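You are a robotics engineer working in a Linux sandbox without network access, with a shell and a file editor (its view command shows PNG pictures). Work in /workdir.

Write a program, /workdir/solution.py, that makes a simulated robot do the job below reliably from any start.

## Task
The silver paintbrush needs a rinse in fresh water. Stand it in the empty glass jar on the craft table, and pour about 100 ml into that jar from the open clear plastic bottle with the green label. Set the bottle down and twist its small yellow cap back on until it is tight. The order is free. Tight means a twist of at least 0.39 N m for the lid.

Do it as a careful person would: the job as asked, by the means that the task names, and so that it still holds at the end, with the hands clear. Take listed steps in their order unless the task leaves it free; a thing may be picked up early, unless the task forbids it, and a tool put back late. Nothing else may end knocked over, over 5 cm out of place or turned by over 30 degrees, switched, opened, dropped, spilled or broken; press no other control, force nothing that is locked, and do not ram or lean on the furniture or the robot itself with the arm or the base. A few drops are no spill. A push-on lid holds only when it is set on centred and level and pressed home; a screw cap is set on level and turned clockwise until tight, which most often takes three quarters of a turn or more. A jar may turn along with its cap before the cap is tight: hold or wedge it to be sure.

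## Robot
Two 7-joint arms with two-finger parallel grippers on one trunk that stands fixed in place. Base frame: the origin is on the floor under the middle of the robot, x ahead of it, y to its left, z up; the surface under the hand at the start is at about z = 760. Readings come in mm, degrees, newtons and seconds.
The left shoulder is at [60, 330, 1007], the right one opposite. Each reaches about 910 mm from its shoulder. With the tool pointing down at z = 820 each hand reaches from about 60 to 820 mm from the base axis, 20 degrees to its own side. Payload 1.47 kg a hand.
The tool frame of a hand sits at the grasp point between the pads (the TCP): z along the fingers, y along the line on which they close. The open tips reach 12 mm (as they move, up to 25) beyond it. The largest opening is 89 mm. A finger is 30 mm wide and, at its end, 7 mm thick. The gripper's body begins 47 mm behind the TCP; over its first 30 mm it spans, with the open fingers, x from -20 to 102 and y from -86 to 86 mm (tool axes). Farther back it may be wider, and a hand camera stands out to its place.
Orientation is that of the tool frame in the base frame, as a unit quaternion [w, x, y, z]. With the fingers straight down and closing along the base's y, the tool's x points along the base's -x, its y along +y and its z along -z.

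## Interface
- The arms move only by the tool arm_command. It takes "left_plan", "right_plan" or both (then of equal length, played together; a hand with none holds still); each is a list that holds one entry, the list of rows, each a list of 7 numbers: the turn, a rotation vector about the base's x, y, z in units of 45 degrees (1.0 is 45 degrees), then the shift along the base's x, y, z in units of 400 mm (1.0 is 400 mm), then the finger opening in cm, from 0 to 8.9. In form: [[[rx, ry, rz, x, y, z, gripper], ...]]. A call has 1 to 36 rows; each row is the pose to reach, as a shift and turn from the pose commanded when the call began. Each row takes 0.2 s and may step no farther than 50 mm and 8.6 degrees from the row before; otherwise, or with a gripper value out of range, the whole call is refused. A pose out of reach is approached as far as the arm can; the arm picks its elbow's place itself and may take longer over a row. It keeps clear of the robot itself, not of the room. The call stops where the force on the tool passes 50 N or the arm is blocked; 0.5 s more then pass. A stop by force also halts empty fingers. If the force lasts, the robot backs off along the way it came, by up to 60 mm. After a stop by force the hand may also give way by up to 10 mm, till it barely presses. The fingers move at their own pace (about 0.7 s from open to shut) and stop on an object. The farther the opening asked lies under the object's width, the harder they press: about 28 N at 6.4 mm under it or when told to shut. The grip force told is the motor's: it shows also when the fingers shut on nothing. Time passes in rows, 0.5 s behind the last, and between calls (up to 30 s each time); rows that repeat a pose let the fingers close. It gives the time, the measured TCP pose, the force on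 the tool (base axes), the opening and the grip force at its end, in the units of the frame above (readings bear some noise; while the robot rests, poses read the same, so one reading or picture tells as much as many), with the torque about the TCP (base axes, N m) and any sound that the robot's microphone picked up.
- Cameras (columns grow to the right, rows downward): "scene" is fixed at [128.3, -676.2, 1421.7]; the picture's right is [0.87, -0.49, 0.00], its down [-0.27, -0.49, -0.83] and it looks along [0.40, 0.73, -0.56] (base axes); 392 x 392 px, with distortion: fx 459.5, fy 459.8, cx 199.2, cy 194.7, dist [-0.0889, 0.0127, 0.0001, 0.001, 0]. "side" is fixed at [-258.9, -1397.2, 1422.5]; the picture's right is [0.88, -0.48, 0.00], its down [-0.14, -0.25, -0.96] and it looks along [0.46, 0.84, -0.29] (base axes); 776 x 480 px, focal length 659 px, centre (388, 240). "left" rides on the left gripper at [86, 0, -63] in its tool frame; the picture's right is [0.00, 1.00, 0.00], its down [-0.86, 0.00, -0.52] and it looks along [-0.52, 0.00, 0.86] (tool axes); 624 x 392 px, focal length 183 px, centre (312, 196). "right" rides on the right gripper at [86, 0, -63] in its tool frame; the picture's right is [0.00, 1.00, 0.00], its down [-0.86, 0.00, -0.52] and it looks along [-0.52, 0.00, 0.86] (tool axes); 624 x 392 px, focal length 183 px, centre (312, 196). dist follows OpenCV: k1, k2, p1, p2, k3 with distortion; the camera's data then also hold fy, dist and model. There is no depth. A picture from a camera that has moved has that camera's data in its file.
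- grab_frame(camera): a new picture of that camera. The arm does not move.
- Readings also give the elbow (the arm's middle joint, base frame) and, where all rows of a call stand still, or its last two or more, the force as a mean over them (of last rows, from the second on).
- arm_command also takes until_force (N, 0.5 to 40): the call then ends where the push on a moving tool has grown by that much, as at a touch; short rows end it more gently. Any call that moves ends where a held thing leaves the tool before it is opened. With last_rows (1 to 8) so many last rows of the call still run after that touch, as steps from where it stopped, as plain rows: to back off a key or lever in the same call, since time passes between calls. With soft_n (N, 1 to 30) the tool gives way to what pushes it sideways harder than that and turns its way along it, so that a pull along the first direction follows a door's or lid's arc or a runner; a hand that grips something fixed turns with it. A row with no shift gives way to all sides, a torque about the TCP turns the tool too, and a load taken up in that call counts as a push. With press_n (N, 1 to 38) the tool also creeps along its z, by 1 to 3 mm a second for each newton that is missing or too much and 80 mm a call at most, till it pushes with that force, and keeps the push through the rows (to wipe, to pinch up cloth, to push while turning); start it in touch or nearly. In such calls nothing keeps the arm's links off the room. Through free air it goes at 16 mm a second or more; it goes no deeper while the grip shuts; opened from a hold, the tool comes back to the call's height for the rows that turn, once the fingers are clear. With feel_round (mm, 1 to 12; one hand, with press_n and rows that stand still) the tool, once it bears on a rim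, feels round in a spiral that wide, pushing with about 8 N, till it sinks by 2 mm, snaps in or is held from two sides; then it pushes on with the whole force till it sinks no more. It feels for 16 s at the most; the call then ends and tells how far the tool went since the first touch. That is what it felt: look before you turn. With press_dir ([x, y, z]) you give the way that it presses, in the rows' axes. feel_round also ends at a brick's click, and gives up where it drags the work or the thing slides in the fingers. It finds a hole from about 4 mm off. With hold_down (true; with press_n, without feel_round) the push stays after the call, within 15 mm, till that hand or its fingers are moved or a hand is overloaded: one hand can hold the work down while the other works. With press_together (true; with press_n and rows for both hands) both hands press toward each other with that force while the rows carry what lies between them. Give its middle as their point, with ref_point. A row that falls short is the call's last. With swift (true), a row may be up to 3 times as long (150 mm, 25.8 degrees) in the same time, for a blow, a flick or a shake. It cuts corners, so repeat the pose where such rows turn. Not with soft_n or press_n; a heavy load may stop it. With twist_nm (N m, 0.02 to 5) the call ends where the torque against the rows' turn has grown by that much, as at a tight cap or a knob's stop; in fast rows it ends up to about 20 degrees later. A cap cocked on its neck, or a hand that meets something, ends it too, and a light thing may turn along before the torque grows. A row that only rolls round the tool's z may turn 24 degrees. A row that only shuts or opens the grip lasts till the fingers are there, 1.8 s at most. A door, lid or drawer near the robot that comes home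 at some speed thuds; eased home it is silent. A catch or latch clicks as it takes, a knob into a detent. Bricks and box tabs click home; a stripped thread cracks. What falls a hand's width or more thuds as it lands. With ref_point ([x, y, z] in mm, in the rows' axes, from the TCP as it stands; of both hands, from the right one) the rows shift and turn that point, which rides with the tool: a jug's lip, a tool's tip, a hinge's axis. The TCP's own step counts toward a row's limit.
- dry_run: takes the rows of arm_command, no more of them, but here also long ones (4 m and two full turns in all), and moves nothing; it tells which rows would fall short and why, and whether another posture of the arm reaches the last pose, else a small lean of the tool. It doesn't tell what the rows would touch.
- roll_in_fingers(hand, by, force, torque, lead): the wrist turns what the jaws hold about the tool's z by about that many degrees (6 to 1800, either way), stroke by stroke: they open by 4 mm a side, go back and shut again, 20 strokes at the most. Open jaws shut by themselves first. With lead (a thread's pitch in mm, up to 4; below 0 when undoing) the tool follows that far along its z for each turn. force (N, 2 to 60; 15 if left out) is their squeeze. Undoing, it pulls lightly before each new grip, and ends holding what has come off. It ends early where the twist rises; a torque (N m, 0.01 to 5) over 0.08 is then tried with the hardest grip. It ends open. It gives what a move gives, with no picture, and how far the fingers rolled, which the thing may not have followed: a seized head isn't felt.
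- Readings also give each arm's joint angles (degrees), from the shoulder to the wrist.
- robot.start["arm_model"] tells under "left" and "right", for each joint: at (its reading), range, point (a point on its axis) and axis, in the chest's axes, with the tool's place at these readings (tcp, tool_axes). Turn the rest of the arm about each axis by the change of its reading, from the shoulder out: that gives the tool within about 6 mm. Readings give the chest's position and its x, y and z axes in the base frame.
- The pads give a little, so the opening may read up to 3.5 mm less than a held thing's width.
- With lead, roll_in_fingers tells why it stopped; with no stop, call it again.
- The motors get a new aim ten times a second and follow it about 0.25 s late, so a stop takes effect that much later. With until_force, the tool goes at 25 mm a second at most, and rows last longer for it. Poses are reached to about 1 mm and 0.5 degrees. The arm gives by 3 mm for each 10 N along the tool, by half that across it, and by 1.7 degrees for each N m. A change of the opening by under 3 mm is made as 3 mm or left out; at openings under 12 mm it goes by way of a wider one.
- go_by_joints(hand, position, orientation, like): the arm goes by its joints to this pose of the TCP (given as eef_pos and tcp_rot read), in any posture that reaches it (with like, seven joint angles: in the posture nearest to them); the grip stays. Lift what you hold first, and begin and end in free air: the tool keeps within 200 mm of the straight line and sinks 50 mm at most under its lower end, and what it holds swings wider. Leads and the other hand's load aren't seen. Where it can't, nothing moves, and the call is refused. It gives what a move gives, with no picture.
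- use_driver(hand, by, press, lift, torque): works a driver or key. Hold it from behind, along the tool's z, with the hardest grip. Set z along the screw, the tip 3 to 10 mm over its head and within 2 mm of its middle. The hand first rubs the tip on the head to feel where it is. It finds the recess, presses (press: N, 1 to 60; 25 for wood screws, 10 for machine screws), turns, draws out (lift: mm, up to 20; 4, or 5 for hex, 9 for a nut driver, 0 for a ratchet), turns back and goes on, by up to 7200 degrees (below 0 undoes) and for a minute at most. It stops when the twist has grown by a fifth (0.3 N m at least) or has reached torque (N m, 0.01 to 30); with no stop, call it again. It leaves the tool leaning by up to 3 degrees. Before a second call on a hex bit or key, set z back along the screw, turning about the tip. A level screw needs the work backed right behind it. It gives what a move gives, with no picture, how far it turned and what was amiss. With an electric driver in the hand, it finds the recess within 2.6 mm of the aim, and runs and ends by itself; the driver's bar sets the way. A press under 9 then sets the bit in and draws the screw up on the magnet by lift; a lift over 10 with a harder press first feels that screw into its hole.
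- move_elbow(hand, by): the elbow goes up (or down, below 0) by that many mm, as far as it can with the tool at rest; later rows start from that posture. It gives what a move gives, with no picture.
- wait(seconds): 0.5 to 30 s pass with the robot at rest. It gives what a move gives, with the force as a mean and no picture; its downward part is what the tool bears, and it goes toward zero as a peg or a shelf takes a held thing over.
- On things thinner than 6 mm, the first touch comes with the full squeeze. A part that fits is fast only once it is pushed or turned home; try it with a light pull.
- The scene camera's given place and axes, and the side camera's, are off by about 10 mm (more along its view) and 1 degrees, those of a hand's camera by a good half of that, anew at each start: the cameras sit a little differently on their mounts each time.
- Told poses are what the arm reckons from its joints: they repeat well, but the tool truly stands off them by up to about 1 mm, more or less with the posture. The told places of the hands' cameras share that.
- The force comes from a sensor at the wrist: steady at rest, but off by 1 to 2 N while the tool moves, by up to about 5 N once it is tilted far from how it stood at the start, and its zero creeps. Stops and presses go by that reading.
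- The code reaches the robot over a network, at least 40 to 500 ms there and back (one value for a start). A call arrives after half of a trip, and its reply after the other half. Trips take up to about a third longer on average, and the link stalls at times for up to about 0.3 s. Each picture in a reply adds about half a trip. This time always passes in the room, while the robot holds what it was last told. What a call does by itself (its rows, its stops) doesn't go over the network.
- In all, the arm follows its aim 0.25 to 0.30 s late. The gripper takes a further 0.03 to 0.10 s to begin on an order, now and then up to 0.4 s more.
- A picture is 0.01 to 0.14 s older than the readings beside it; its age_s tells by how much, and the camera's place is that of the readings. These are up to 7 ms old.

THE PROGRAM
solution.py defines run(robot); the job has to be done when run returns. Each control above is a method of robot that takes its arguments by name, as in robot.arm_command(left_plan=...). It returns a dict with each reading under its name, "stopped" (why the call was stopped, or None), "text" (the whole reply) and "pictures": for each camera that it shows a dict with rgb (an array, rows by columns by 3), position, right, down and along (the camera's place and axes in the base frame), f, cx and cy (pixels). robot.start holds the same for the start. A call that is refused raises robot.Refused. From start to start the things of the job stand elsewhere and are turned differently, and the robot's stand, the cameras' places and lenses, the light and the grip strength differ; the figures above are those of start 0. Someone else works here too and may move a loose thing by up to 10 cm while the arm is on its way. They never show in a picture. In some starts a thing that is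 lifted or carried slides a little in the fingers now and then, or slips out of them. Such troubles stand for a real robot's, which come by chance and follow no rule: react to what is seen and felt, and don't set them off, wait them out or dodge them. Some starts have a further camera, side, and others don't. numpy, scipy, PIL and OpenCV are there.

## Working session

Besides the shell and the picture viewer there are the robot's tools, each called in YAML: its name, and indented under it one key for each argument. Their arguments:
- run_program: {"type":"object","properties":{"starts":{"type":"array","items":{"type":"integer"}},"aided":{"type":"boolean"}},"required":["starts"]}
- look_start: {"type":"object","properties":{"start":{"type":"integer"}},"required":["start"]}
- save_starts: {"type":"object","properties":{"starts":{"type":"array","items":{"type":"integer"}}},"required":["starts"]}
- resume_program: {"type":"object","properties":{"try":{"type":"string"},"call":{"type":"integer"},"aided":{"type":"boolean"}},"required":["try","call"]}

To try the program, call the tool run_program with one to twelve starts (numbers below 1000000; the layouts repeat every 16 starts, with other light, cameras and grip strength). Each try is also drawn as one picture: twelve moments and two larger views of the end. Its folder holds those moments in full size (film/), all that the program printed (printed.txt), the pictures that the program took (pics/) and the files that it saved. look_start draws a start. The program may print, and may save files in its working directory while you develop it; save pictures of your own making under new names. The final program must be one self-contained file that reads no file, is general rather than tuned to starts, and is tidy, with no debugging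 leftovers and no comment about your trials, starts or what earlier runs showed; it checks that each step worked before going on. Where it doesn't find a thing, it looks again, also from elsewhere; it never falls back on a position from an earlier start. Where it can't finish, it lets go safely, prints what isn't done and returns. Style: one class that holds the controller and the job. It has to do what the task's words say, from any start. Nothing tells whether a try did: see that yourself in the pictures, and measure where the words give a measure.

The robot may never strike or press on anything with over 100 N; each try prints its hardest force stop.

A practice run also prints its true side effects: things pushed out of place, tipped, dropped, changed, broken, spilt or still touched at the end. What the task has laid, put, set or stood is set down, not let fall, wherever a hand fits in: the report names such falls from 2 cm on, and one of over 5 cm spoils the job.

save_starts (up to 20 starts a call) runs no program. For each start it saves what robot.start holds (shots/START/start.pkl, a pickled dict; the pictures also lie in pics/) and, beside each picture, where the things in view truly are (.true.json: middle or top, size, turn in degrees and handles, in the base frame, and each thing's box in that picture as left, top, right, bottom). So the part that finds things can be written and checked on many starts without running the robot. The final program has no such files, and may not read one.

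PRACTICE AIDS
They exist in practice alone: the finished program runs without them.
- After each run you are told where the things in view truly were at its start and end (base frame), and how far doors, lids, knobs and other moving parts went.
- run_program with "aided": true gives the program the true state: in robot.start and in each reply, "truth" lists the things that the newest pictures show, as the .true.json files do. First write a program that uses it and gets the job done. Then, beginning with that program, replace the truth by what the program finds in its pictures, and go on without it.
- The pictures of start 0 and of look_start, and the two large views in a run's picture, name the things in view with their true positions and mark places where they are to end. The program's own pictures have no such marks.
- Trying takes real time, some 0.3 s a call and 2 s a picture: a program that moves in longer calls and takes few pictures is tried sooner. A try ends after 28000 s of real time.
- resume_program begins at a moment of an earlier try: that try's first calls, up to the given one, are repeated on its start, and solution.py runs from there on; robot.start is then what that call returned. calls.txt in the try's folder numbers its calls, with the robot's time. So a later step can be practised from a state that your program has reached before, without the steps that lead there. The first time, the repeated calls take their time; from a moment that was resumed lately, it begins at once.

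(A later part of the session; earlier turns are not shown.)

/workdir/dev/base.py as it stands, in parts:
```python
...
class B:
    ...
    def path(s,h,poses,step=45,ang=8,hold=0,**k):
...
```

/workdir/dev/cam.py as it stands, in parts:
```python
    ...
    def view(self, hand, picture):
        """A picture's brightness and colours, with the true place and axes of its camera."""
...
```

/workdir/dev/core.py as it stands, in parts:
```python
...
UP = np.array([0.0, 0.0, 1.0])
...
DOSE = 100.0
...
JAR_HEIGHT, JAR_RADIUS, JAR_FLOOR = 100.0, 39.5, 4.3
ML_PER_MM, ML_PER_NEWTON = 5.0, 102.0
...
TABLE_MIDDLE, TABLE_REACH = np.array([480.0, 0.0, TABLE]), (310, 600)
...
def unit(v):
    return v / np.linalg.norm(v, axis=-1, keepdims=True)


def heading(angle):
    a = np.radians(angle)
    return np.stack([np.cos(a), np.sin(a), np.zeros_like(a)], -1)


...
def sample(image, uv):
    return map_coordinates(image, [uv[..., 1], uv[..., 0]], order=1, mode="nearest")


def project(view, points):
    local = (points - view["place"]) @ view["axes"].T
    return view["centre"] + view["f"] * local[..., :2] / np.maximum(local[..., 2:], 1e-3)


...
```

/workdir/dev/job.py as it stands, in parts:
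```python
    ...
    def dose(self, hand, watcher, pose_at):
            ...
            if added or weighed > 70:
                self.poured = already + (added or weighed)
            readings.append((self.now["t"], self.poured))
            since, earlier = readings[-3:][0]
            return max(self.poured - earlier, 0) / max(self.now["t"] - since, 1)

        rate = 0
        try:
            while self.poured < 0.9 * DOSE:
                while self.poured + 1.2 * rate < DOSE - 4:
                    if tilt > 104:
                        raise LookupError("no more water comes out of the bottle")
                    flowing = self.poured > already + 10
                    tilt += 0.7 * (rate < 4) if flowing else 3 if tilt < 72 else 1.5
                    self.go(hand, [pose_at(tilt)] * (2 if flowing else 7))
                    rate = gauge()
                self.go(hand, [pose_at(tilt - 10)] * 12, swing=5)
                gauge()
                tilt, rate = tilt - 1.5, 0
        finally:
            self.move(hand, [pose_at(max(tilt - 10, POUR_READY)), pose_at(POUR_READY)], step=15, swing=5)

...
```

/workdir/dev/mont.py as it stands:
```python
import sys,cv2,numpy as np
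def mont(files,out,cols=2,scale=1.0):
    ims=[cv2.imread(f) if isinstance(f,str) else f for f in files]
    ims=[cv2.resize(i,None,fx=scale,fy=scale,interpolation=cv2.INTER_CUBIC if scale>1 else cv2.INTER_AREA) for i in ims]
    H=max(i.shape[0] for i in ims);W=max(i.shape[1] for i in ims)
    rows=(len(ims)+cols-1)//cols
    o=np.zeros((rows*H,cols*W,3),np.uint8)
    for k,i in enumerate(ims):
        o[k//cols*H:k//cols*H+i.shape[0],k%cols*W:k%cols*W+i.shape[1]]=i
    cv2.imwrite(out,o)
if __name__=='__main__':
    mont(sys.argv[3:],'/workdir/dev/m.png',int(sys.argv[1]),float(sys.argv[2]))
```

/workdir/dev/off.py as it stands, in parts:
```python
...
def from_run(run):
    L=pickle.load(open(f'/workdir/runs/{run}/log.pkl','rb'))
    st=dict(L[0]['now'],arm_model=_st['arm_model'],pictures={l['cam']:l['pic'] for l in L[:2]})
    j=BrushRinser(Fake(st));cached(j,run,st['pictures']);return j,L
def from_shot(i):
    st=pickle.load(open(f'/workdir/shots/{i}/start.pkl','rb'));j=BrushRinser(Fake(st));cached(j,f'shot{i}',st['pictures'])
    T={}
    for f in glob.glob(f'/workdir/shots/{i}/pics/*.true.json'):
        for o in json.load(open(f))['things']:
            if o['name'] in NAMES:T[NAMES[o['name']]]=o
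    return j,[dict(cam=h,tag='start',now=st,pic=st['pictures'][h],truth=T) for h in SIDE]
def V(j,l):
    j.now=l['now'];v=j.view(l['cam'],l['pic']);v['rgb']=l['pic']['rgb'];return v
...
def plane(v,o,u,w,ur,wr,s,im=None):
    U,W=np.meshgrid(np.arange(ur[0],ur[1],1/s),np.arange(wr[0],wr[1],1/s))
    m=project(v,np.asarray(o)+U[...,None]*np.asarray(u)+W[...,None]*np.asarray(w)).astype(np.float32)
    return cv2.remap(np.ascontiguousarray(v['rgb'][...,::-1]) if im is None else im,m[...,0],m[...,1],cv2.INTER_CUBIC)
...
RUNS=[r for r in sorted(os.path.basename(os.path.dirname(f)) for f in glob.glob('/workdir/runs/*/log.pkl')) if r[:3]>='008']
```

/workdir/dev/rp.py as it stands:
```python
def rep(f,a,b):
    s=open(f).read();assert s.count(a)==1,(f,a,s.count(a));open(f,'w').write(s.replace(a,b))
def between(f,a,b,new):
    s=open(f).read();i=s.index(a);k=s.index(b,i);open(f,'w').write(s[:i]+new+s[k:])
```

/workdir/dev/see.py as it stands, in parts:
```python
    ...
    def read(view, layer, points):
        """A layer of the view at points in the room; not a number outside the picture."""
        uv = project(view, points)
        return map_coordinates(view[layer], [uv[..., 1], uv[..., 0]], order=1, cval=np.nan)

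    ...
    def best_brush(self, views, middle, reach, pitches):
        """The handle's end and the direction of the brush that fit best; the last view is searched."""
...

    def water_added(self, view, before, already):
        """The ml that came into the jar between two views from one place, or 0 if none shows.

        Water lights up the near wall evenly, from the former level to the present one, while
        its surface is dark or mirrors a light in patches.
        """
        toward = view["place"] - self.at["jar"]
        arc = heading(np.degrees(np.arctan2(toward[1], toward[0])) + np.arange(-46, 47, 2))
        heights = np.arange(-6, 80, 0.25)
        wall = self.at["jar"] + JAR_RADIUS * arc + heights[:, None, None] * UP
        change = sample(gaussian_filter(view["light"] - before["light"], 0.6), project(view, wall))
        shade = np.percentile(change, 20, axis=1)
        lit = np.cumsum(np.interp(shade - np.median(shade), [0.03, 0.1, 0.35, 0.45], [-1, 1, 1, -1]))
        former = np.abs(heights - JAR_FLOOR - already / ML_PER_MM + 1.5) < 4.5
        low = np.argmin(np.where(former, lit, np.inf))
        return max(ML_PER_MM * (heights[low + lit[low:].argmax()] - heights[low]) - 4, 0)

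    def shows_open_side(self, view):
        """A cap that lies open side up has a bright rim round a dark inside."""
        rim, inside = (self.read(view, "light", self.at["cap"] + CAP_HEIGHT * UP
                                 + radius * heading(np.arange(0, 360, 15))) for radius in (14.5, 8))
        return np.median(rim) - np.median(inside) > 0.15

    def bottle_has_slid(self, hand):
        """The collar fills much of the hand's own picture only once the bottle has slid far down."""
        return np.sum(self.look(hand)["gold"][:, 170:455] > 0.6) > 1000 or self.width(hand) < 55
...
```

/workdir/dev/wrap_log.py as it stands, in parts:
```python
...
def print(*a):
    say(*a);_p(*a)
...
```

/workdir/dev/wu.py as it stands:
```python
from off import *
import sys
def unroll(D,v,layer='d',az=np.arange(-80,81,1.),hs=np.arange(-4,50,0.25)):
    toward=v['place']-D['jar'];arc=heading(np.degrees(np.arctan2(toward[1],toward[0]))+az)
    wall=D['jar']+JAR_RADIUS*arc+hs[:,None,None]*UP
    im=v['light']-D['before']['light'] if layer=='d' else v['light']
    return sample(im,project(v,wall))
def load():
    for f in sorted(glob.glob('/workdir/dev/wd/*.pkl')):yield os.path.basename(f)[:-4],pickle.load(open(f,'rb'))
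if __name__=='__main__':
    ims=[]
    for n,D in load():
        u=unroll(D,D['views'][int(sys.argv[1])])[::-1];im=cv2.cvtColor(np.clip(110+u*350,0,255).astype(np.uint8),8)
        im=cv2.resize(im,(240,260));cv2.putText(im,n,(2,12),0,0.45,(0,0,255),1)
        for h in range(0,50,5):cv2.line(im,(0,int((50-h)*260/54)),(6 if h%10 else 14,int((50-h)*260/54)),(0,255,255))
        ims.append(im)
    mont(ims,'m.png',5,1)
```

View /workdir/dev/m.png

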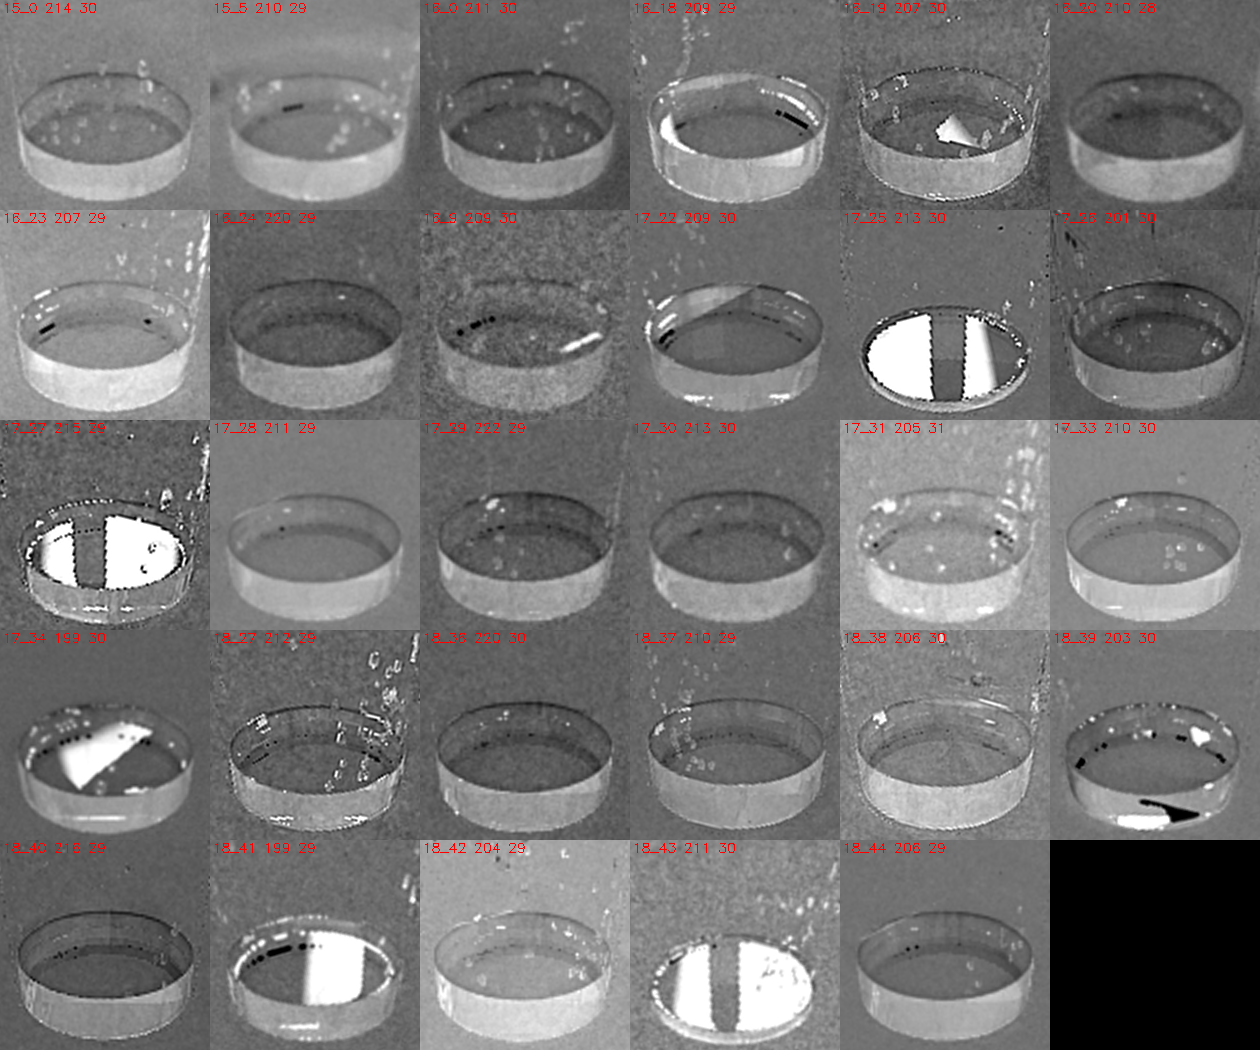

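```bash
cd /workdir/dev; cat > wg.py <<'E'
from off import *
from wu import load
import sys
def added(jar,view,before,already,dbg=False):
    toward = view["place"] - jar
    facing = np.degrees(np.arctan2(toward[1], toward[0]))
    arc, heights = heading(facing + np.arange(-54, 55, 3)), np.arange(-6, 85, 0.25)
    wall = jar + JAR_RADIUS * arc + heights[:, None, None] * UP
    rays = wall - view["place"]
    far = heights[:, None] - 2 * JAR_RADIUS * np.sum(rays * arc, -1) * rays[..., 2] / np.sum(rays[..., :2] ** 2, -1)
    change = gaussian_filter(view["light"] - before["light"], 0.6)
    around = jar + 50 * heading(facing + np.arange(-100, 101, 2))
    bg=np.median(sample(change, project(view, around)))
    d = sample(change, project(view, wall)) - bg
    band = np.interp(d, [0.03, 0.12, 0.36, 0.5], [-1, 1, 1, 0])
    surface = np.interp(d, [-0.12, -0.04, 0.04, 0.12, 0.36, 0.5], [0.5, -0.1, -0.1, 0.3, 0.3, 1.2])
    lit = np.cumsum(band.sum(1))
    top = lit + np.cumsum(np.histogram(np.maximum(far,heights[0]), np.r_[heights,99], weights=surface)[0] - surface.sum(1))
    former = np.abs(heights - JAR_FLOOR - already / ML_PER_MM + 1.5) < 4.5
    low = np.argmin(np.where(former, lit, np.inf))
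    high=low + top[low:].argmax()
    ml=max(ML_PER_MM * (heights[high] - heights[low]) - 4, 0)
    if dbg:return ml,heights[low],heights[high],bg,np.median(d[low+2:max(high-2,low+3)]),np.median(d[-60:])
    return ml
if __name__=='__main__':
  j,_=from_shot(0)
  for n,D in load():
    j.at['jar']=D['jar']
    new=[added(D['jar'],v,D['before'],0) for v in D['views']];old=[j.water_added(v,D['before'],0) for v in D['views']]
    k=max(0,min(np.argmax(np.array(new)>0),np.argmax(np.array(old)>0))-1)
    print(n,np.array(added(D['jar'],D['views'][-1],D['before'],0,True)))
    print('   new',*np.int32(new[k:]));print('   old',*np.int32(old[k:]))
E
python wg.py
```

```text
015_start0 [97.25  1.25 21.5   0.06  0.18  0.02]
   new 0 34 43 43 48 68 66 56 73 77 88 96 97
   old 0 31 38 42 47 67 66 57 72 74 88 92 97
015_start5 [107.25   0.5   22.75   0.03   0.21   0.06]
   new 0 354 361 49 358 361 373 374 364 358 356 356 107
   old 0 0 29 34 39 43 57 62 67 74 81 96 97
016_start0 [102.25   1.5   22.75  -0.09   0.21   0.06]
   new 0 7 44 52 53 58 71 74 72 79 101 102
   old 0 0 38 46 48 54 63 67 66 74 97 99
016_start18 [122.25  -1.25  24.    -0.02   0.21   0.03]
   new 0 27 47 61 51 53 52 83 68 96 77 91 111 104 98 119 122
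   old 0 18 24 41 42 46 46 62 62 71 69 73 86 88 91 107 116
016_start19 [112.25   1.75  25.    -0.06   0.21   0.06]
   new 0 12 17 33 43 47 46 58 58 66 74 83 83 86 89 102 112
   old 0 0 9 26 36 41 43 53 57 62 71 77 78 74 86 98 107
016_start20 [113.5   -0.75  22.75  -0.09   0.23   0.05]
   new 0 18 38 51 48 52 57 63 72 74 78 81 91 107 113
   old 0 0 26 41 44 46 51 59 67 73 73 76 84 101 107
016_start23 [113.5    0.5   24.     0.13   0.23   0.  ]
   new 0 31 34 39 43 51 59 68 64 82 79 92 98 103 113
   old 0 26 34 38 42 49 58 66 64 78 77 91 96 102 112
016_start24 [108.5    1.75  24.25  -0.03   0.17  -0.01]
   new 0 13 19 26 43 51 52 63 67 71 72 74 88 98 108
   old 0 14 19 27 44 51 52 64 66 68 67 76 89 99 108
016_start9 [108.5    1.5   24.    -0.03   0.14   0.01]
   new 0 11 27 31 31 47 54 53 64 73 83 94 101 108
   old 0 0 27 31 29 48 53 54 63 73 82 94 102 108
017_start22 [92.25  1.25 20.5  -0.02  0.14  0.01]
   new 0 33 34 41 52 59 63 59 64 71 83 87 94 92
   old 0 26 33 38 42 57 59 56 61 68 79 83 89 89
017_start25 [33.5   0.5   8.   -0.02  0.17  0.  ]
   new 0 21 34 33
   old 0 12 26 26
017_start26 [97.25  2.   22.25 -0.08  0.16  0.01]
   new 0 42 48 57 61 57 72 74 84 91 88 97 92 99 92 101 93 97
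   old 0 44 52 58 62 59 71 72 81 86 89 94 92 94 92 96 93 94
017_start27 [89.75 -1.   17.75 -0.04  0.16 -0.  ]
   new 0 23 37 38 44 32 58 67 83 78 93 92 89
   old 0 27 23 19 44 44 58 68 78 82 94 86 86
017_start28 [97.25  1.   21.25  0.05  0.17  0.  ]
   new 0 17 27 36 38 43 49 58 68 77 82 82 96 94 97
   old 0 19 29 38 39 47 53 61 71 81 86 86 98 96 96
017_start29 [106.     0.25  22.25  -0.04   0.19   0.  ]
   new 0 18 23 32 39 47 42 51 51 62 77 79 88 87 93 101 108 106
   old 0 0 16 28 37 46 41 48 48 61 74 73 86 84 89 96 103 104
017_start30 [106.     0.25  22.25  -0.02   0.18   0.01]
   new 0 33 42 46 53 54 57 64 66 71 72 83 89 94 96 104 109 106
   old 0 21 34 41 47 48 52 58 62 67 67 79 82 91 89 101 106 106
017_start31 [103.5    1.25  22.75   0.16   0.17   0.01]
   new 0 23 29 37 41 42 54 57 64 73 73 88 91 96 101 104 103
   old 0 16 23 36 39 42 53 54 63 71 71 84 91 96 99 106 102
017_start33 [98.5   1.25 21.75  0.09  0.19  0.01]
   new 0 22 29 42 48 51 48 58 72 86 96 101 98
   old 0 12 21 36 44 44 47 54 69 81 89 97 96
017_start34 [98.5   0.   20.5  -0.05  0.19  0.  ]
   new 0 53 46 47 52 52 54 66 78 84 91 97 98 98
   old 0 31 39 44 47 44 53 63 76 84 88 94 98 97
018_start27 [93.5   1.25 20.75 -0.03  0.17 -0.  ]
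   new 0 26 42 47 59 62 73 69 68 83 81 99 94 93
   old 0 7 37 44 53 59 68 66 66 79 77 93 94 93
018_start36 [108.5   -0.25  22.25  -0.05   0.19   0.01]
   new 0 27 46 52 59 58 61 74 79 81 87 96 109 108
   old 0 0 38 48 53 53 58 72 74 77 84 92 104 106
018_start37 [111.     2.25  25.25  -0.02   0.16  -0.  ]
   new 0 23 38 49 49 52 67 79 84 84 83 89 107 113 111
   old 0 0 32 42 42 49 62 76 81 79 82 84 102 111 111
018_start38 [111.     2.5   25.5    0.07   0.2    0.01]
   new 0 17 26 32 38 46 42 51 58 69 68 74 82 88 88 111 112 111
   old 0 13 22 29 34 43 42 49 58 68 67 74 79 87 88 111 111 112
018_start39 [92.25  1.5  20.75  0.02  0.14  0.  ]
   new 0 12 34 46 51 64 61 72 83 93 92 92
   old 0 0 13 19 48 62 59 62 79 88 92 91
018_start40 [106.     1.25  23.25  -0.06   0.16   0.  ]
   new 0 17 34 32 38 41 59 67 71 78 87 84 84 94 104 106
   old 0 17 34 32 38 41 57 66 69 77 84 86 86 93 103 103
018_start41 [96.    1.   21.   -0.01  0.17  0.01]
   new 0 22 39 52 56 59 61 87 94 89 101 111 97 96
   old 0 13 42 41 49 51 58 71 88 87 94 94 91 93
018_start42 [106.     0.75  22.75   0.18   0.16   0.  ]
   new 0 29 33 33 38 49 57 71 71 74 79 86 102 104 106
   old 0 26 29 29 32 44 54 68 68 71 76 79 93 101 101
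018_start43 [42.25 -1.    8.25  0.09  0.21  0.  ]
   new 0 56 43 42
   old 0 189 91 86
018_start44 [106.     1.25  23.25   0.01   0.18   0.  ]
   new 0 28 43 41 52 62 72 76 79 73 84 91 104 106
   old 0 31 44 39 52 64 72 77 82 61 86 93 103 104
```

```bash
cd /workdir/dev; python - <<'E'
from rp import *
rep('wg.py','''    bg=np.median(sample(change, project(view, around)))
    d = sample(change, project(view, wall)) - bg
''','''    d = sample(change, project(view, wall))
    bg=np.percentile(d,35)
    d-=bg
''')
rep('wg.py','[0.03, 0.12, 0.36, 0.5], [-1, 1, 1, 0]','[0.05, 0.13, 0.36, 0.5], [-1, 1, 1, 0]')
E
python wg.py
```

```text
015_start0 [96.    1.25 21.25  0.06  0.18  0.02]
   new 0 29 38 41 47 64 63 54 71 74 84 93 96
   old 0 31 38 42 47 67 66 57 72 74 88 92 97
015_start5 [96.    1.5  21.5   0.08  0.16  0.  ]
   new 0 26 29 34 41 52 58 63 68 79 94 96
   old 0 29 34 39 43 57 62 67 74 81 96 97
016_start0 [96.    2.25 22.25 -0.06  0.18  0.03]
   new 0 34 44 47 53 63 66 63 72 93 96
   old 0 38 46 48 54 63 67 66 74 97 99
016_start18 [116.    -0.5   23.5    0.01   0.18   0.  ]
   new 0 19 27 41 44 47 46 63 62 73 71 73 86 89 92 111 116
   old 0 18 24 41 42 46 46 62 62 71 69 73 86 88 91 107 116
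016_start19 [107.25   2.25  24.5   -0.02   0.17   0.02]
   new 0 7 24 36 39 42 52 54 59 68 74 77 77 86 97 107
   old 0 9 26 36 41 43 53 57 62 71 77 78 74 86 98 107
016_start20 [107.25   0.    22.25  -0.06   0.21   0.03]
   new 0 23 38 39 44 48 57 64 69 72 74 81 99 107
   old 0 26 41 44 46 51 59 67 73 73 76 84 101 107
016_start23 [111.     0.75  23.75   0.13   0.23   0.  ]
   new 0 26 32 37 41 47 57 66 63 79 77 89 96 99 111
   old 0 26 34 38 42 49 58 66 64 78 77 91 96 102 112
016_start24 [109.75   1.5   24.25  -0.06   0.2    0.01]
   new 0 11 17 23 42 51 52 64 67 69 72 76 88 99 109
   old 0 14 19 27 44 51 52 64 66 68 67 76 89 99 108
016_start9 [104.75   2.    23.75  -0.03   0.13   0.01]
   new 0 22 27 28 46 51 49 59 69 78 89 97 104
   old 0 27 31 29 48 53 54 63 73 82 94 102 108
017_start22 [89.75  1.5  20.25 -0.02  0.14  0.01]
   new 0 29 31 38 49 57 61 57 62 67 79 83 89 89
   old 0 26 33 38 42 57 59 56 61 68 79 83 89 89
017_start25 [33.5   0.5   8.   -0.01  0.17  0.  ]
   new 0 16 32 33
   old 0 12 26 26
017_start26 [93.5   2.5  22.   -0.08  0.16  0.01]
   new 0 39 48 56 61 56 68 71 79 87 86 96 88 97 89 98 91 93
   old 0 44 52 58 62 59 71 72 81 86 89 94 92 94 92 96 93 94
017_start27 [83.5  -0.75 16.75 -0.03  0.15 -0.01]
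   new 0 21 31 31 42 31 58 68 81 77 92 84 83
   old 0 27 23 19 44 44 58 68 78 82 94 86 86
017_start28 [94.75  1.25 21.    0.05  0.17  0.01]
   new 0 17 27 36 39 44 52 59 69 78 83 83 97 94 94
   old 0 19 29 38 39 47 53 61 71 81 86 86 98 96 96
017_start29 [104.75   0.5   22.25  -0.05   0.2    0.01]
   new 0 11 17 27 34 42 38 46 47 58 73 76 84 83 91 96 104 104
   old 0 0 16 28 37 46 41 48 48 61 74 73 86 84 89 96 103 104
017_start30 [106.     0.25  22.25  -0.02   0.19   0.02]
   new 0 18 32 37 44 46 49 57 59 64 64 74 83 87 88 96 104 106
   old 0 21 34 41 47 48 52 58 62 67 67 79 82 91 89 101 106 106
017_start31 [101.     1.5   22.5    0.16   0.18   0.01]
   new 0 16 26 34 37 39 52 53 62 68 71 84 88 93 97 102 101
   old 0 16 23 36 39 42 53 54 63 71 71 84 91 96 99 106 102
017_start33 [98.5   1.25 21.75  0.08  0.2   0.01]
   new 0 14 23 36 44 47 46 56 68 83 91 98 98
   old 0 12 21 36 44 44 47 54 69 81 89 97 96
017_start34 [96.    0.25 20.25 -0.05  0.19  0.  ]
   new 0 32 43 44 49 49 52 64 77 83 89 96 96 96
   old 0 31 39 44 47 44 53 63 76 84 88 94 98 97
018_start27 [93.5   1.25 20.75 -0.04  0.18  0.01]
   new 0 17 37 44 56 58 68 66 64 79 77 96 93 93
   old 0 7 37 44 53 59 68 66 66 79 77 93 94 93
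018_start36 [106.     0.    22.    -0.06   0.19   0.01]
   new 0 12 38 46 53 53 57 69 73 76 82 91 106 106
   old 0 0 38 48 53 53 58 72 74 77 84 92 104 106
018_start37 [111.     2.25  25.25  -0.02   0.16   0.  ]
   new 0 14 32 43 43 48 62 74 81 79 79 84 101 109 111
   old 0 0 32 42 42 49 62 76 81 79 82 84 102 111 111
018_start38 [111.     2.5   25.5    0.07   0.2    0.01]
   new 0 13 24 29 36 43 41 49 57 68 68 73 81 86 86 108 109 111
   old 0 13 22 29 34 43 42 49 58 68 67 74 79 87 88 111 111 112
018_start39 [92.25  1.5  20.75  0.02  0.15  0.01]
   new 0 9 32 46 51 64 63 72 83 93 92 92
   old 0 0 13 19 48 62 59 62 79 88 92 91
018_start40 [104.75   1.5   23.25  -0.07   0.16   0.01]
   new 0 14 33 32 38 41 61 67 71 79 87 86 84 93 104 104
   old 0 17 34 32 38 41 57 66 69 77 84 86 86 93 103 103
018_start41 [92.25  1.25 20.5  -0.    0.16 -0.  ]
   new 0 16 37 39 49 53 56 69 88 86 94 96 91 92
   old 0 13 42 41 49 51 58 71 88 87 94 94 91 93
018_start42 [104.75   1.    22.75   0.17   0.17   0.01]
   new 0 27 31 31 36 47 54 68 68 73 77 82 99 102 104
   old 0 26 29 29 32 44 54 68 68 71 76 79 93 101 101
018_start43 [41.   -0.75  8.25  0.09  0.2  -0.  ]
   new 0 53 41 41
   old 0 189 91 86
018_start44 [104.75   1.5   23.25   0.01   0.19   0.01]
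   new 0 29 43 41 52 63 71 77 81 74 84 93 104 104
   old 0 31 44 39 52 64 72 77 82 61 86 93 103 104
```

```bash
cd /workdir/runs; grep -H '^weighed' 01[5-8]*/out.txt | awk '{print $1,$2,$4,$6; if($6>80&&$2>40){d+=$2-$6;q+=($2-$6)^2;n++}} END{print n,d/n,sqrt(q/n-(d/n)^2)}' | tail -32; grep -A45 'LOOK 1[0-9] .*confirm<dose' 018_start38/out.txt | tail -5;  grep -E 'water|arm' 018_start38/out.txt | sed -n '40,100p' | cut -c1-80 | paste - - | head -34
```

```text
017_start22/out.txt:weighed 92 10 92
017_start25/out.txt:weighed 41 10 101
017_start26/out.txt:weighed 71 0 90
017_start27/out.txt:weighed 51 0 151
017_start28/out.txt:weighed 112 10 95
017_start29/out.txt:weighed 112 0 102
017_start30/out.txt:weighed 82 -10 104
017_start31/out.txt:weighed 82 10 102
017_start33/out.txt:weighed 82 10 95
017_start34/out.txt:weighed 82 0 95
018_start27/out.txt:weighed 112 -10 95
018_start36/out.txt:weighed 102 10 105
018_start37/out.txt:weighed 102 -10 111
018_start38/out.txt:weighed 71 10 111
018_start39/out.txt:weighed 92 -10 92
018_start40/out.txt:weighed 82 0 104
018_start41/out.txt:weighed 71 -10 91
018_start42/out.txt:weighed 122 10 101
018_start43/out.txt:weighed 10 10 91
018_start44/out.txt:weighed 71 0 104
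19 -16.2632 28.041
69 arm r 111.8 [358.9, -435.4, 873.2] F [-0.1, 0.2, -3.8] w 60.4  
      T bottle [343.0, -419.0, 882.0] yaw -60.0 tilt 79
   LOOK 21 left gauge<dose
     fit jar [ 261.9 -340.5] [76.] err [-2.1 -0.5]
     water 0
73 arm r 116.4 [358.9, -436.1, 876.9] F [-0.3, -0.1, -3.3] w 60.4  	     water 13.5
75 arm r 117.7 [358.8, -436.3, 877.9] F [-0.1, 0.3, -3.5] w 60.4  	     water 22.2
77 arm r 119.0 [359.5, -436.8, 877.8] F [-0.1, 0.3, -3.4] w 60.4  	     water 29.8
79 arm r 120.2 [359.5, -436.8, 877.8] F [-0.1, 0.3, -3.2] w 60.4  	     water 34.8
81 arm r 121.5 [359.5, -436.7, 877.8] F [-0.1, 0.1, -3.2] w 60.4  	     water 43.5
83 arm r 122.8 [359.5, -436.8, 877.8] F [-0.2, 0.2, -3.2] w 60.4  	     water 42.2
85 arm r 124.1 [359.1, -436.9, 878.7] F [0.0, 0.1, -3.6] w 60.4  	     water 49.8
87 arm r 125.4 [359.1, -436.7, 879.8] F [-0.1, 0.0, -3.2] w 60.4  	     water 58.5
89 arm r 126.7 [359.2, -436.8, 879.8] F [-0.1, -0.1, -3.2] w 60.4  	     water 68.5
91 arm r 128.0 [359.2, -436.8, 879.8] F [0.1, -0.1, -3.3] w 60.4  	     water 67.2
93 arm r 129.3 [359.1, -437.0, 880.8] F [-0.2, -0.2, -3.2] w 60.4  	     water 74.8
95 arm r 130.6 [359.7, -436.8, 882.0] F [0.1, -0.1, -3.0] w 60.4  	     water 79.8
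97 arm r 131.9 [359.7, -436.8, 882.1] F [0.1, -0.4, -2.8] w 60.4  	     water 87.2
99 arm r 133.2 [359.7, -436.8, 882.1] F [0.0, 0.0, -2.9] w 60.4  	     water 88.5
101 arm r 134.5 [359.7, -436.9, 882.3] F [-0.1, -0.1, -2.7] w 60.4  	     water 111.0
103 arm r 138.2 [357.3, -434.4, 869.9] F [-0.1, 0.1, -2.8] w 60.4  	     water 111.0
105 arm r 140.1 [344.6, -421.2, 884.0] F [-0.1, -0.3, -2.6] w 60.4  	109 arm l 158.4 [340.6, -286.5, 828.5] F [-0.7, 0.8, 0.1] w 88.8  
110 arm l 161.5 [340.1, -287.2, 1050.5] F [-0.5, 0.5, 0.0] w 88.8  	113 arm l 165.5 [310.4, 420.3, 1150.1] F [-0.1, 0.2, -0.1] w 88.8  
114 arm r 172.5 [259.1, 15.9, 981.7] F [-0.2, -0.4, -2.1] w 60.4  	115 arm r 180.7 [258.9, 16.7, 842.1] F [-0.3, -0.7, 0.4] w 60.4 stopped in row 3
116 arm r 181.8 [258.9, 16.7, 842.1] F [-0.2, -0.6, 1.2] w 60.4 stopped in row 2	117 arm r 183.0 [258.9, 16.7, 842.1] F [-0.6, -0.6, 0.4] w 88.8  
118 arm r 186.5 [321.0, -43.1, 1092.3] F [-0.3, -0.3, 0.3] w 88.8  	122 arm r 189.8 [309.6, -420.2, 1150.1] F [-0.5, -0.1, 0.2] w 88.8  
126 arm l 195.8 [348.0, 69.9, 1050.1] F [-0.1, 0.0, 0.2] w 50.2  	127 arm l 205.2 [349.4, 71.0, 832.1] F [-0.2, 0.0, 0.4] w 50.2  
129 arm l 208.1 [350.6, 70.6, 786.5] F [-0.3, 0.1, 0.4] w 50.2  	130 arm l 209.7 [350.7, 70.4, 786.8] F [-0.1, 0.0, 0.2] w 31.4  
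131 arm l 210.7 [350.4, 70.6, 807.0] F [-0.1, 0.0, -0.1] w 31.4  	132 arm l 212.5 [348.7, 70.0, 1040.0] F [-0.4, -0.1, -0.1] w 31.4  
133 arm l 213.8 [263.2, 14.9, 1039.9] F [-0.2, 0.2, 0.0] w 31.4  	137 arm r 217.4 [347.6, -70.3, 1091.9] F [-0.5, -0.6, 0.6] w 88.8  
138 arm r 226.4 [318.2, -42.1, 887.0] F [-0.4, -0.2, 0.7] w 88.8  	140 arm r 231.4 [258.1, 16.7, 842.4] F [-0.1, -0.5, 0.4] w 88.8  
141 arm r 233.2 [258.8, 17.4, 842.4] F [-0.4, -0.3, 0.6] w 60.4  	143 arm l 234.9 [263.7, 14.4, 1008.1] F [-0.1, 0.4, 0.4] w 31.4  
144 arm l 235.8 [257.7, 16.5, 1007.5] F [-0.3, 0.5, 0.3] w 31.4  	145 arm l 238.1 [258.3, 15.7, 999.6] F [-0.2, 0.3, 0.6] w 31.4 stopped in row 8 
146 arm l 238.9 [258.2, 16.3, 1007.9] F [0.0, 0.4, 0.0] w 31.4  	147 arm l 239.8 [262.6, 15.0, 1007.8] F [-0.1, 0.4, 0.1] w 31.4  
148 arm l 241.9 [262.3, 15.0, 999.6] F [-0.5, 0.5, 0.6] w 31.4 stopped in row 8 	149 arm l 244.9 [263.1, 13.4, 992.8] F [-0.4, 0.2, -0.1] w 31.4 stopped in row 3
150 arm l 246.0 [263.1, 13.5, 992.8] F [-0.3, 0.4, 0.1] w 50.5  	
```

```bash
cd /workdir/dev; cat > e.py <<'E'
from rp import *
between('see.py','    def water_added','    def shows_open_side','''    def water_added(self, view, before, already):
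        """The ml that came into the jar between two views from one place, or 0 if none shows.

        Water lights up the near wall a little, from the former level to the present one. Above
        that band, as far as the far wall, its surface is dark or mirrors bright lights.
        """
        toward = view["place"] - self.at["jar"]
        arc = heading(np.degrees(np.arctan2(toward[1], toward[0])) + np.arange(-54, 55, 3))
        heights = np.arange(-6, 85, 0.25)
        wall = self.at["jar"] + JAR_RADIUS * arc + heights[:, None, None] * UP
        rays = wall - view["place"]
        across = -2 * JAR_RADIUS * np.sum(rays * arc, -1) / np.sum(rays[..., :2] ** 2, -1)
        far_heights = np.maximum(heights[:, None] + across * rays[..., 2], heights[0])
        change = sample(gaussian_filter(view["light"] - before["light"], 0.6), project(view, wall))
        change -= np.percentile(change, 35)
        band = np.interp(change, [0.05, 0.13, 0.36, 0.5], [-1, 1, 1, 0])
        surface = np.interp(change, [-0.12, -0.04, 0.04, 0.12, 0.36, 0.5], [0.5, -0.1, -0.1, 0.3, 0.3, 1.2])
        behind = np.histogram(far_heights, np.r_[heights, JAR_HEIGHT], weights=surface)[0]
        lit = np.cumsum(band.sum(1))
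        level_fits = lit + np.cumsum(behind - surface.sum(1))
        former = np.abs(heights - JAR_FLOOR - already / ML_PER_MM + 1.5) < 4.5
        low = np.argmin(np.where(former, lit, np.inf))
        return max(ML_PER_MM * (heights[low + level_fits[low:].argmax()] - heights[low]) - 4, 0)

''')
rep('job.py','''            while self.poured < 0.9 * DOSE:
                while self.poured + 1.2 * rate < DOSE - 4:''','''            while self.poured < 0.92 * DOSE:
                while self.poured + 1.2 * rate < DOSE - 2:''')
rep('job.py','''                    tilt += 0.7 * (rate < 4) if flowing else 3 if tilt < 72 else 1.5
''','''                    if not flowing:
                        tilt += 3 if tilt < 72 else 1.5
                    elif rate < 4:
                        tilt += 0.7 if self.poured < 0.6 * DOSE else 0.4
''')
E
python e.py; cat > bd.py <<'E'
# extract brush views
from off import *
os.makedirs('bd',exist_ok=True)
for run in RUNS:
    if run[:3]<'009' or os.path.exists(f'bd/{run}.pkl'):continue
    j,L=from_run(run);out=[]
    first=next((l['truth']['brush'] for l in L if 'brush' in l['truth']),None)
    if first is None:continue
    txt=open(f'/workdir/runs/{run}/out.txt').read()
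    import re
    idx=[int(m[1]) for m in re.finditer(r'LOOK (\d+) .*\n(?:\d+ .*\n|\s+T .*\n)*\s+fit brush',txt)]
    for i in idx[:8]:
        l=L[i];b=l['truth'].get('brush')
        if b is None or abs(b['centre'][2]-777)>3 or b['tilt']>15:continue
        j.now=l['now'];out.append(dict(cam=l['cam'],tag=l['tag'],now=l['now'],pic=l['pic'],truth={'brush':b},err=j.mount_error[l['cam']]))
    pickle.dump(out,open(f'bd/{run}.pkl','wb'))
E
python bd.py; cat > bg.py <<'E'
from off import *
import sys
j,_=from_shot(0)
def load():
    for f in sorted(glob.glob('bd/*.pkl')):
        for k,l in enumerate(pickle.load(open(f,'rb'))):
            j.mount_error[l['cam']]=l['err'];b=l['truth']['brush'];al=unit(heading(b['yaw'])+np.tan(np.radians(b['tilt']))*UP)
            yield f"{f[4:6]}_{f[12:-4]}:{k}",l,V(j,l),np.array(b['centre'])-106.5*al,al
if __name__=='__main__':
    ims=[]
    for n,l,v,end,al in load():
        if not n.endswith(sys.argv[1]):continue
        im=plane(v,end,al,unit(np.cross(al,v['place']-end)),(-40,240),(-30,30),1.1);cv2.putText(im,f"{n} {np.linalg.norm(v['place']-end):.0f}",(2,10),0,0.4,(255,0,0),1);ims.append(im)
    mont(ims,'m.png',4,1);print(len(ims))
E
python bg.py :0
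```

```text
29
```

View /workdir/dev/m.png

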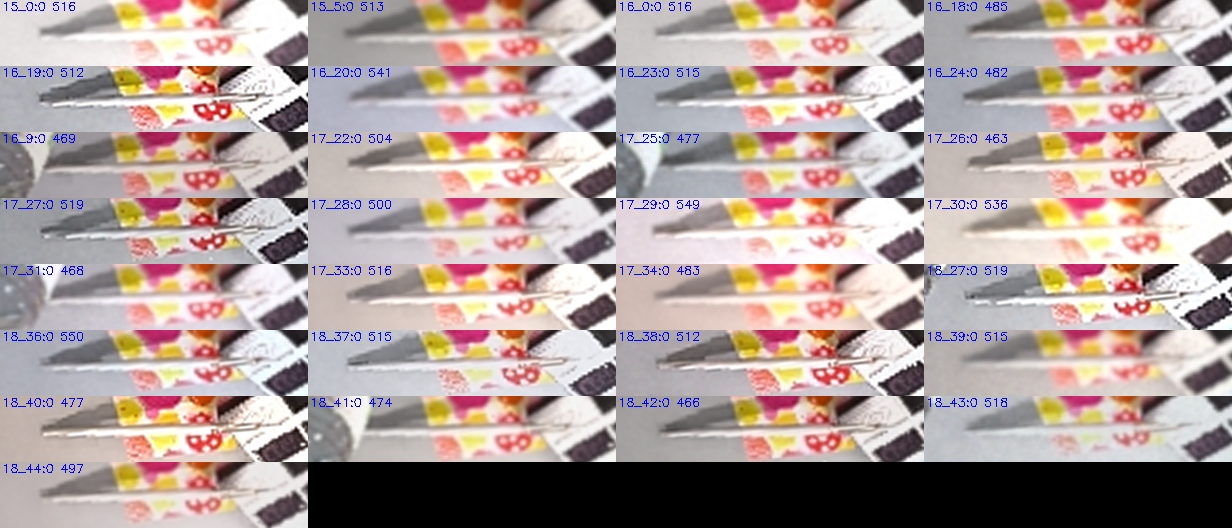

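```bash
cd /workdir/dev; cat > bm.py <<'E'
from bg import *
def make(w,sc=0.08,dead=0):
    def match_brush(view, ends, alongs, margin):
        self=j
        steps = np.r_[-14:0:4, 2:30:5, 35:141:7][:, None]
        points = ends[:, None] + steps * alongs[:, None]
        sideways = unit(np.cross(alongs, view["place"] - ends))[:, None]
        half = np.interp(steps, [0, 100], [1.3, 5.3])
        a,b=(self.read(view, "white", points + side * np.maximum(half - margin, 0) * sideways)
                             - self.read(view, "white", points + side * (half + margin) * sideways)
                             for side in (1, -1))
        ridge=np.minimum(a,b)+w*np.clip(np.maximum(a,b)-dead,0,0.2)
        ridge = np.nan_to_num(np.tanh(ridge / sc))
        point = ridge[:, 4:10].mean(1) - np.maximum(ridge[:, :4], 0).mean(1) / 2
        ground = np.hstack([self.read(view, "plain", points[:, :12:2] + k * sideways) for k in (-18, -9, 9, 18)])
        bare = np.nan_to_num(ground).mean(1) ** 2
        return np.sqrt(np.maximum(point, 0)) * ridge[:, 10:].mean(1) * (0.5 + 0.5 * bare)
    return match_brush
if __name__=='__main__':
  for n,l,v,end,al in load():
    if not l['tag'].startswith(('find','survey')):continue
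    o=[]
    for m in (make(0),make(.25),make(.2,.05)):
        j.match_brush=m
        p,a,f=j.best_brush([v],end*[1,1,0]+760*UP,8,[5]);t=f[0]
        vv=dict(v);u=project(v,np.array([end-10*al,end+150*al])).astype(int);w=v['white'].copy();mask=np.zeros(w.shape,np.uint8);cv2.line(mask,tuple(u[0].tolist()),tuple(u[1].tolist()),1,9);vv['plain']=v['plain']
        def masked(view,ends,alongs,margin,m=m):
            s=m(view,ends,alongs,margin);s[(np.linalg.norm(np.cross(ends-end,al),axis=1)<15)&(np.abs(alongs@al)>.95)]=0;return s
        j.match_brush=masked;p2,a2,f2=j.best_brush([vv],TABLE_MIDDLE,TABLE_REACH,[5])
        o.append(f"{t:.2f}/{f2[0]:.2f} e{np.linalg.norm(p-end):3.0f} @{p2[0]:.0f},{p2[1]:.0f}")
    print(n,*o,sep=' | ',flush=True)
E
time python bm.py
```

```text
15_0:0 | -0.00/0.59 e 19 @605,50 | 0.86/0.60 e 21 @606,51 | 0.93/0.61 e 20 @606,50
15_0:1 | 0.95/0.50 e  4 @489,257 | 0.97/0.50 e  7 @489,257 | 1.00/0.57 e  8 @762,-214
15_0:4 | 0.94/0.50 e  3 @489,256 | 0.97/0.64 e  3 @669,32 | 0.99/0.64 e  3 @782,94
15_0:7 | -0.00/0.51 e 21 @606,57 | -0.00/0.50 e 21 @527,279 | -0.00/0.50 e 21 @528,279
15_5:0 | 0.91/0.62 e 10 @713,41 | 0.96/0.71 e  7 @713,39 | 0.99/0.78 e  7 @713,39
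16_0:0 | 0.80/0.59 e 21 @604,52 | 0.91/0.66 e 12 @668,24 | 0.96/0.71 e 12 @746,66
16_18:0 | 0.89/0.66 e 10 @670,72 | 0.94/0.71 e  6 @671,71 | 0.97/0.75 e 10 @671,71
16_19:0 | 0.94/0.60 e 11 @488,251 | 0.94/0.71 e 12 @746,66 | 0.97/0.66 e 12 @709,41
16_20:0 | 0.80/0.57 e 21 @542,250 | 0.80/0.58 e  8 @541,250 | 0.88/0.69 e  7 @762,40
16_23:0 | 0.95/0.58 e 17 @541,301 | 0.93/0.63 e 17 @762,94 | 0.97/0.71 e 17 @763,92
16_24:0 | 0.95/0.55 e 14 @488,356 | 0.93/0.63 e 19 @709,145 | 0.93/0.71 e 11 @709,145
16_9:0 | 0.95/0.55 e  6 @606,154 | 0.97/0.55 e  7 @710,144 | 0.99/0.62 e  7 @714,139
17_22:0 | -0.00/0.57 e 22 @489,251 | -0.00/0.58 e 20 @488,252 | -0.00/0.69 e 21 @668,25
17_25:0 | 0.90/0.60 e 15 @487,357 | 0.92/0.66 e 17 @707,148 | 0.90/0.74 e 12 @707,147
17_26:0 | 0.95/0.53 e 15 @605,155 | 0.95/0.54 e 18 @485,355 | 0.98/0.67 e 18 @667,129
17_27:0 | 0.93/0.58 e 20 @660,101 | 0.92/0.63 e 18 @763,93 | 0.97/0.70 e 18 @763,93
17_28:0 | 0.65/0.58 e 19 @655,155 | 0.86/0.56 e  5 @540,361 | 0.95/0.57 e  5 @540,361
17_28:1 | 0.09/0.58 e 17 @656,164 | 0.15/0.56 e 17 @655,163 | 0.15/0.59 e 17 @655,163
17_28:2 | -0.00/0.60 e 22 @660,149 | -0.00/0.75 e 21 @727,117 | -0.00/0.82 e 21 @726,117
17_28:3 | -0.00/0.54 e 22 @550,378 | 0.04/0.54 e  7 @550,378 | 0.02/0.54 e  8 @550,378
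17_28:4 | -0.00/0.58 e 22 @658,141 | -0.00/0.57 e 21 @656,139 | -0.00/0.60 e 22 @656,138
17_28:5 | 0.74/0.56 e  9 @660,175 | 0.91/0.56 e  7 @658,173 | 0.97/0.56 e  7 @657,173
17_29:0 | -0.00/0.56 e 21 @542,250 | 0.84/0.56 e 18 @542,250 | 0.92/0.58 e 17 @774,181
17_29:1 | -0.00/0.53 e 22 @657,62 | 0.01/0.52 e  8 @655,62 | 0.01/0.54 e  8 @655,62
17_30:0 | 0.77/0.59 e 14 @489,248 | 0.84/0.60 e 17 @488,248 | 0.93/0.60 e 17 @642,326
17_31:0 | 0.85/0.59 e  6 @485,363 | 0.95/0.59 e  6 @710,148 | 0.97/0.67 e 10 @710,148
17_33:0 | 0.92/0.60 e 17 @540,304 | 0.92/0.61 e 17 @540,304 | 0.94/0.61 e 17 @539,303
17_34:0 | 0.89/0.58 e  5 @490,302 | 0.94/0.66 e  5 @667,77 | 0.98/0.72 e  5 @667,77
18_27:0 | 0.73/0.60 e  6 @659,101 | 0.83/0.61 e  6 @766,90 | 0.88/0.68 e  6 @765,91
18_36:0 | 0.86/0.57 e  7 @542,250 | 0.88/0.62 e  6 @762,41 | 0.96/0.70 e  6 @762,41
18_37:0 | 0.84/0.56 e  8 @605,50 | 0.90/0.57 e  6 @640,333 | 0.97/0.58 e  6 @640,333
18_38:0 | 0.95/0.60 e 21 @746,65 | 0.93/0.64 e 22 @747,63 | 0.92/0.68 e 18 @745,63
18_38:3 | 0.97/0.52 e 17 @488,261 | 0.95/0.61 e 10 @743,79 | 0.97/0.63 e 10 @743,79
18_39:0 | 0.71/0.60 e  8 @537,308 | 0.86/0.62 e  4 @537,308 | 0.94/0.63 e  4 @537,308
18_40:0 | 0.96/0.53 e  4 @605,154 | 0.99/0.67 e  4 @746,171 | 1.00/0.70 e  4 @746,171
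18_41:0 | 0.94/0.56 e 10 @605,155 | 0.98/0.67 e 11 @668,129 | 1.00/0.72 e 11 @661,138
18_42:0 | 0.96/0.69 e 10 @748,173 | 0.97/0.72 e 10 @748,173 | 0.99/0.74 e 10 @748,173
18_43:0 | 0.69/0.58 e 24 @655,101 | 0.78/0.58 e 12 @543,301 | 0.88/0.58 e 12 @543,302
18_43:1 | 0.71/0.54 e 16 @619,354 | 0.78/0.72 e 16 @699,123 | 0.88/0.79 e  6 @700,123
18_43:2 | -0.00/0.58 e 22 @658,96 | 0.03/0.59 e  5 @725,69 | 0.04/0.67 e  3 @725,67
18_43:3 | -0.00/0.67 e 22 @621,362 | 0.12/0.71 e  3 @659,384 | 0.13/0.71 e  3 @659,384
18_43:4 | 0.38/0.55 e  5 @653,91 | 0.70/0.59 e  6 @773,233 | 0.82/0.61 e  6 @773,233
18_43:5 | -0.00/0.75 e 22 @692,148 | -0.00/0.75 e 20 @691,147 | -0.00/0.77 e 22 @690,147
18_43:7 | 0.44/0.55 e 15 @651,92 | 0.65/0.57 e  7 @773,229 | 0.76/0.62 e  8 @777,216
18_44:0 | 0.87/0.56 e  9 @656,153 | 0.94/0.55 e  8 @652,155 | 0.99/0.60 e  8 @762,144
real	3m12.464s
user	3m1.767s
sys	0m10.463s
```

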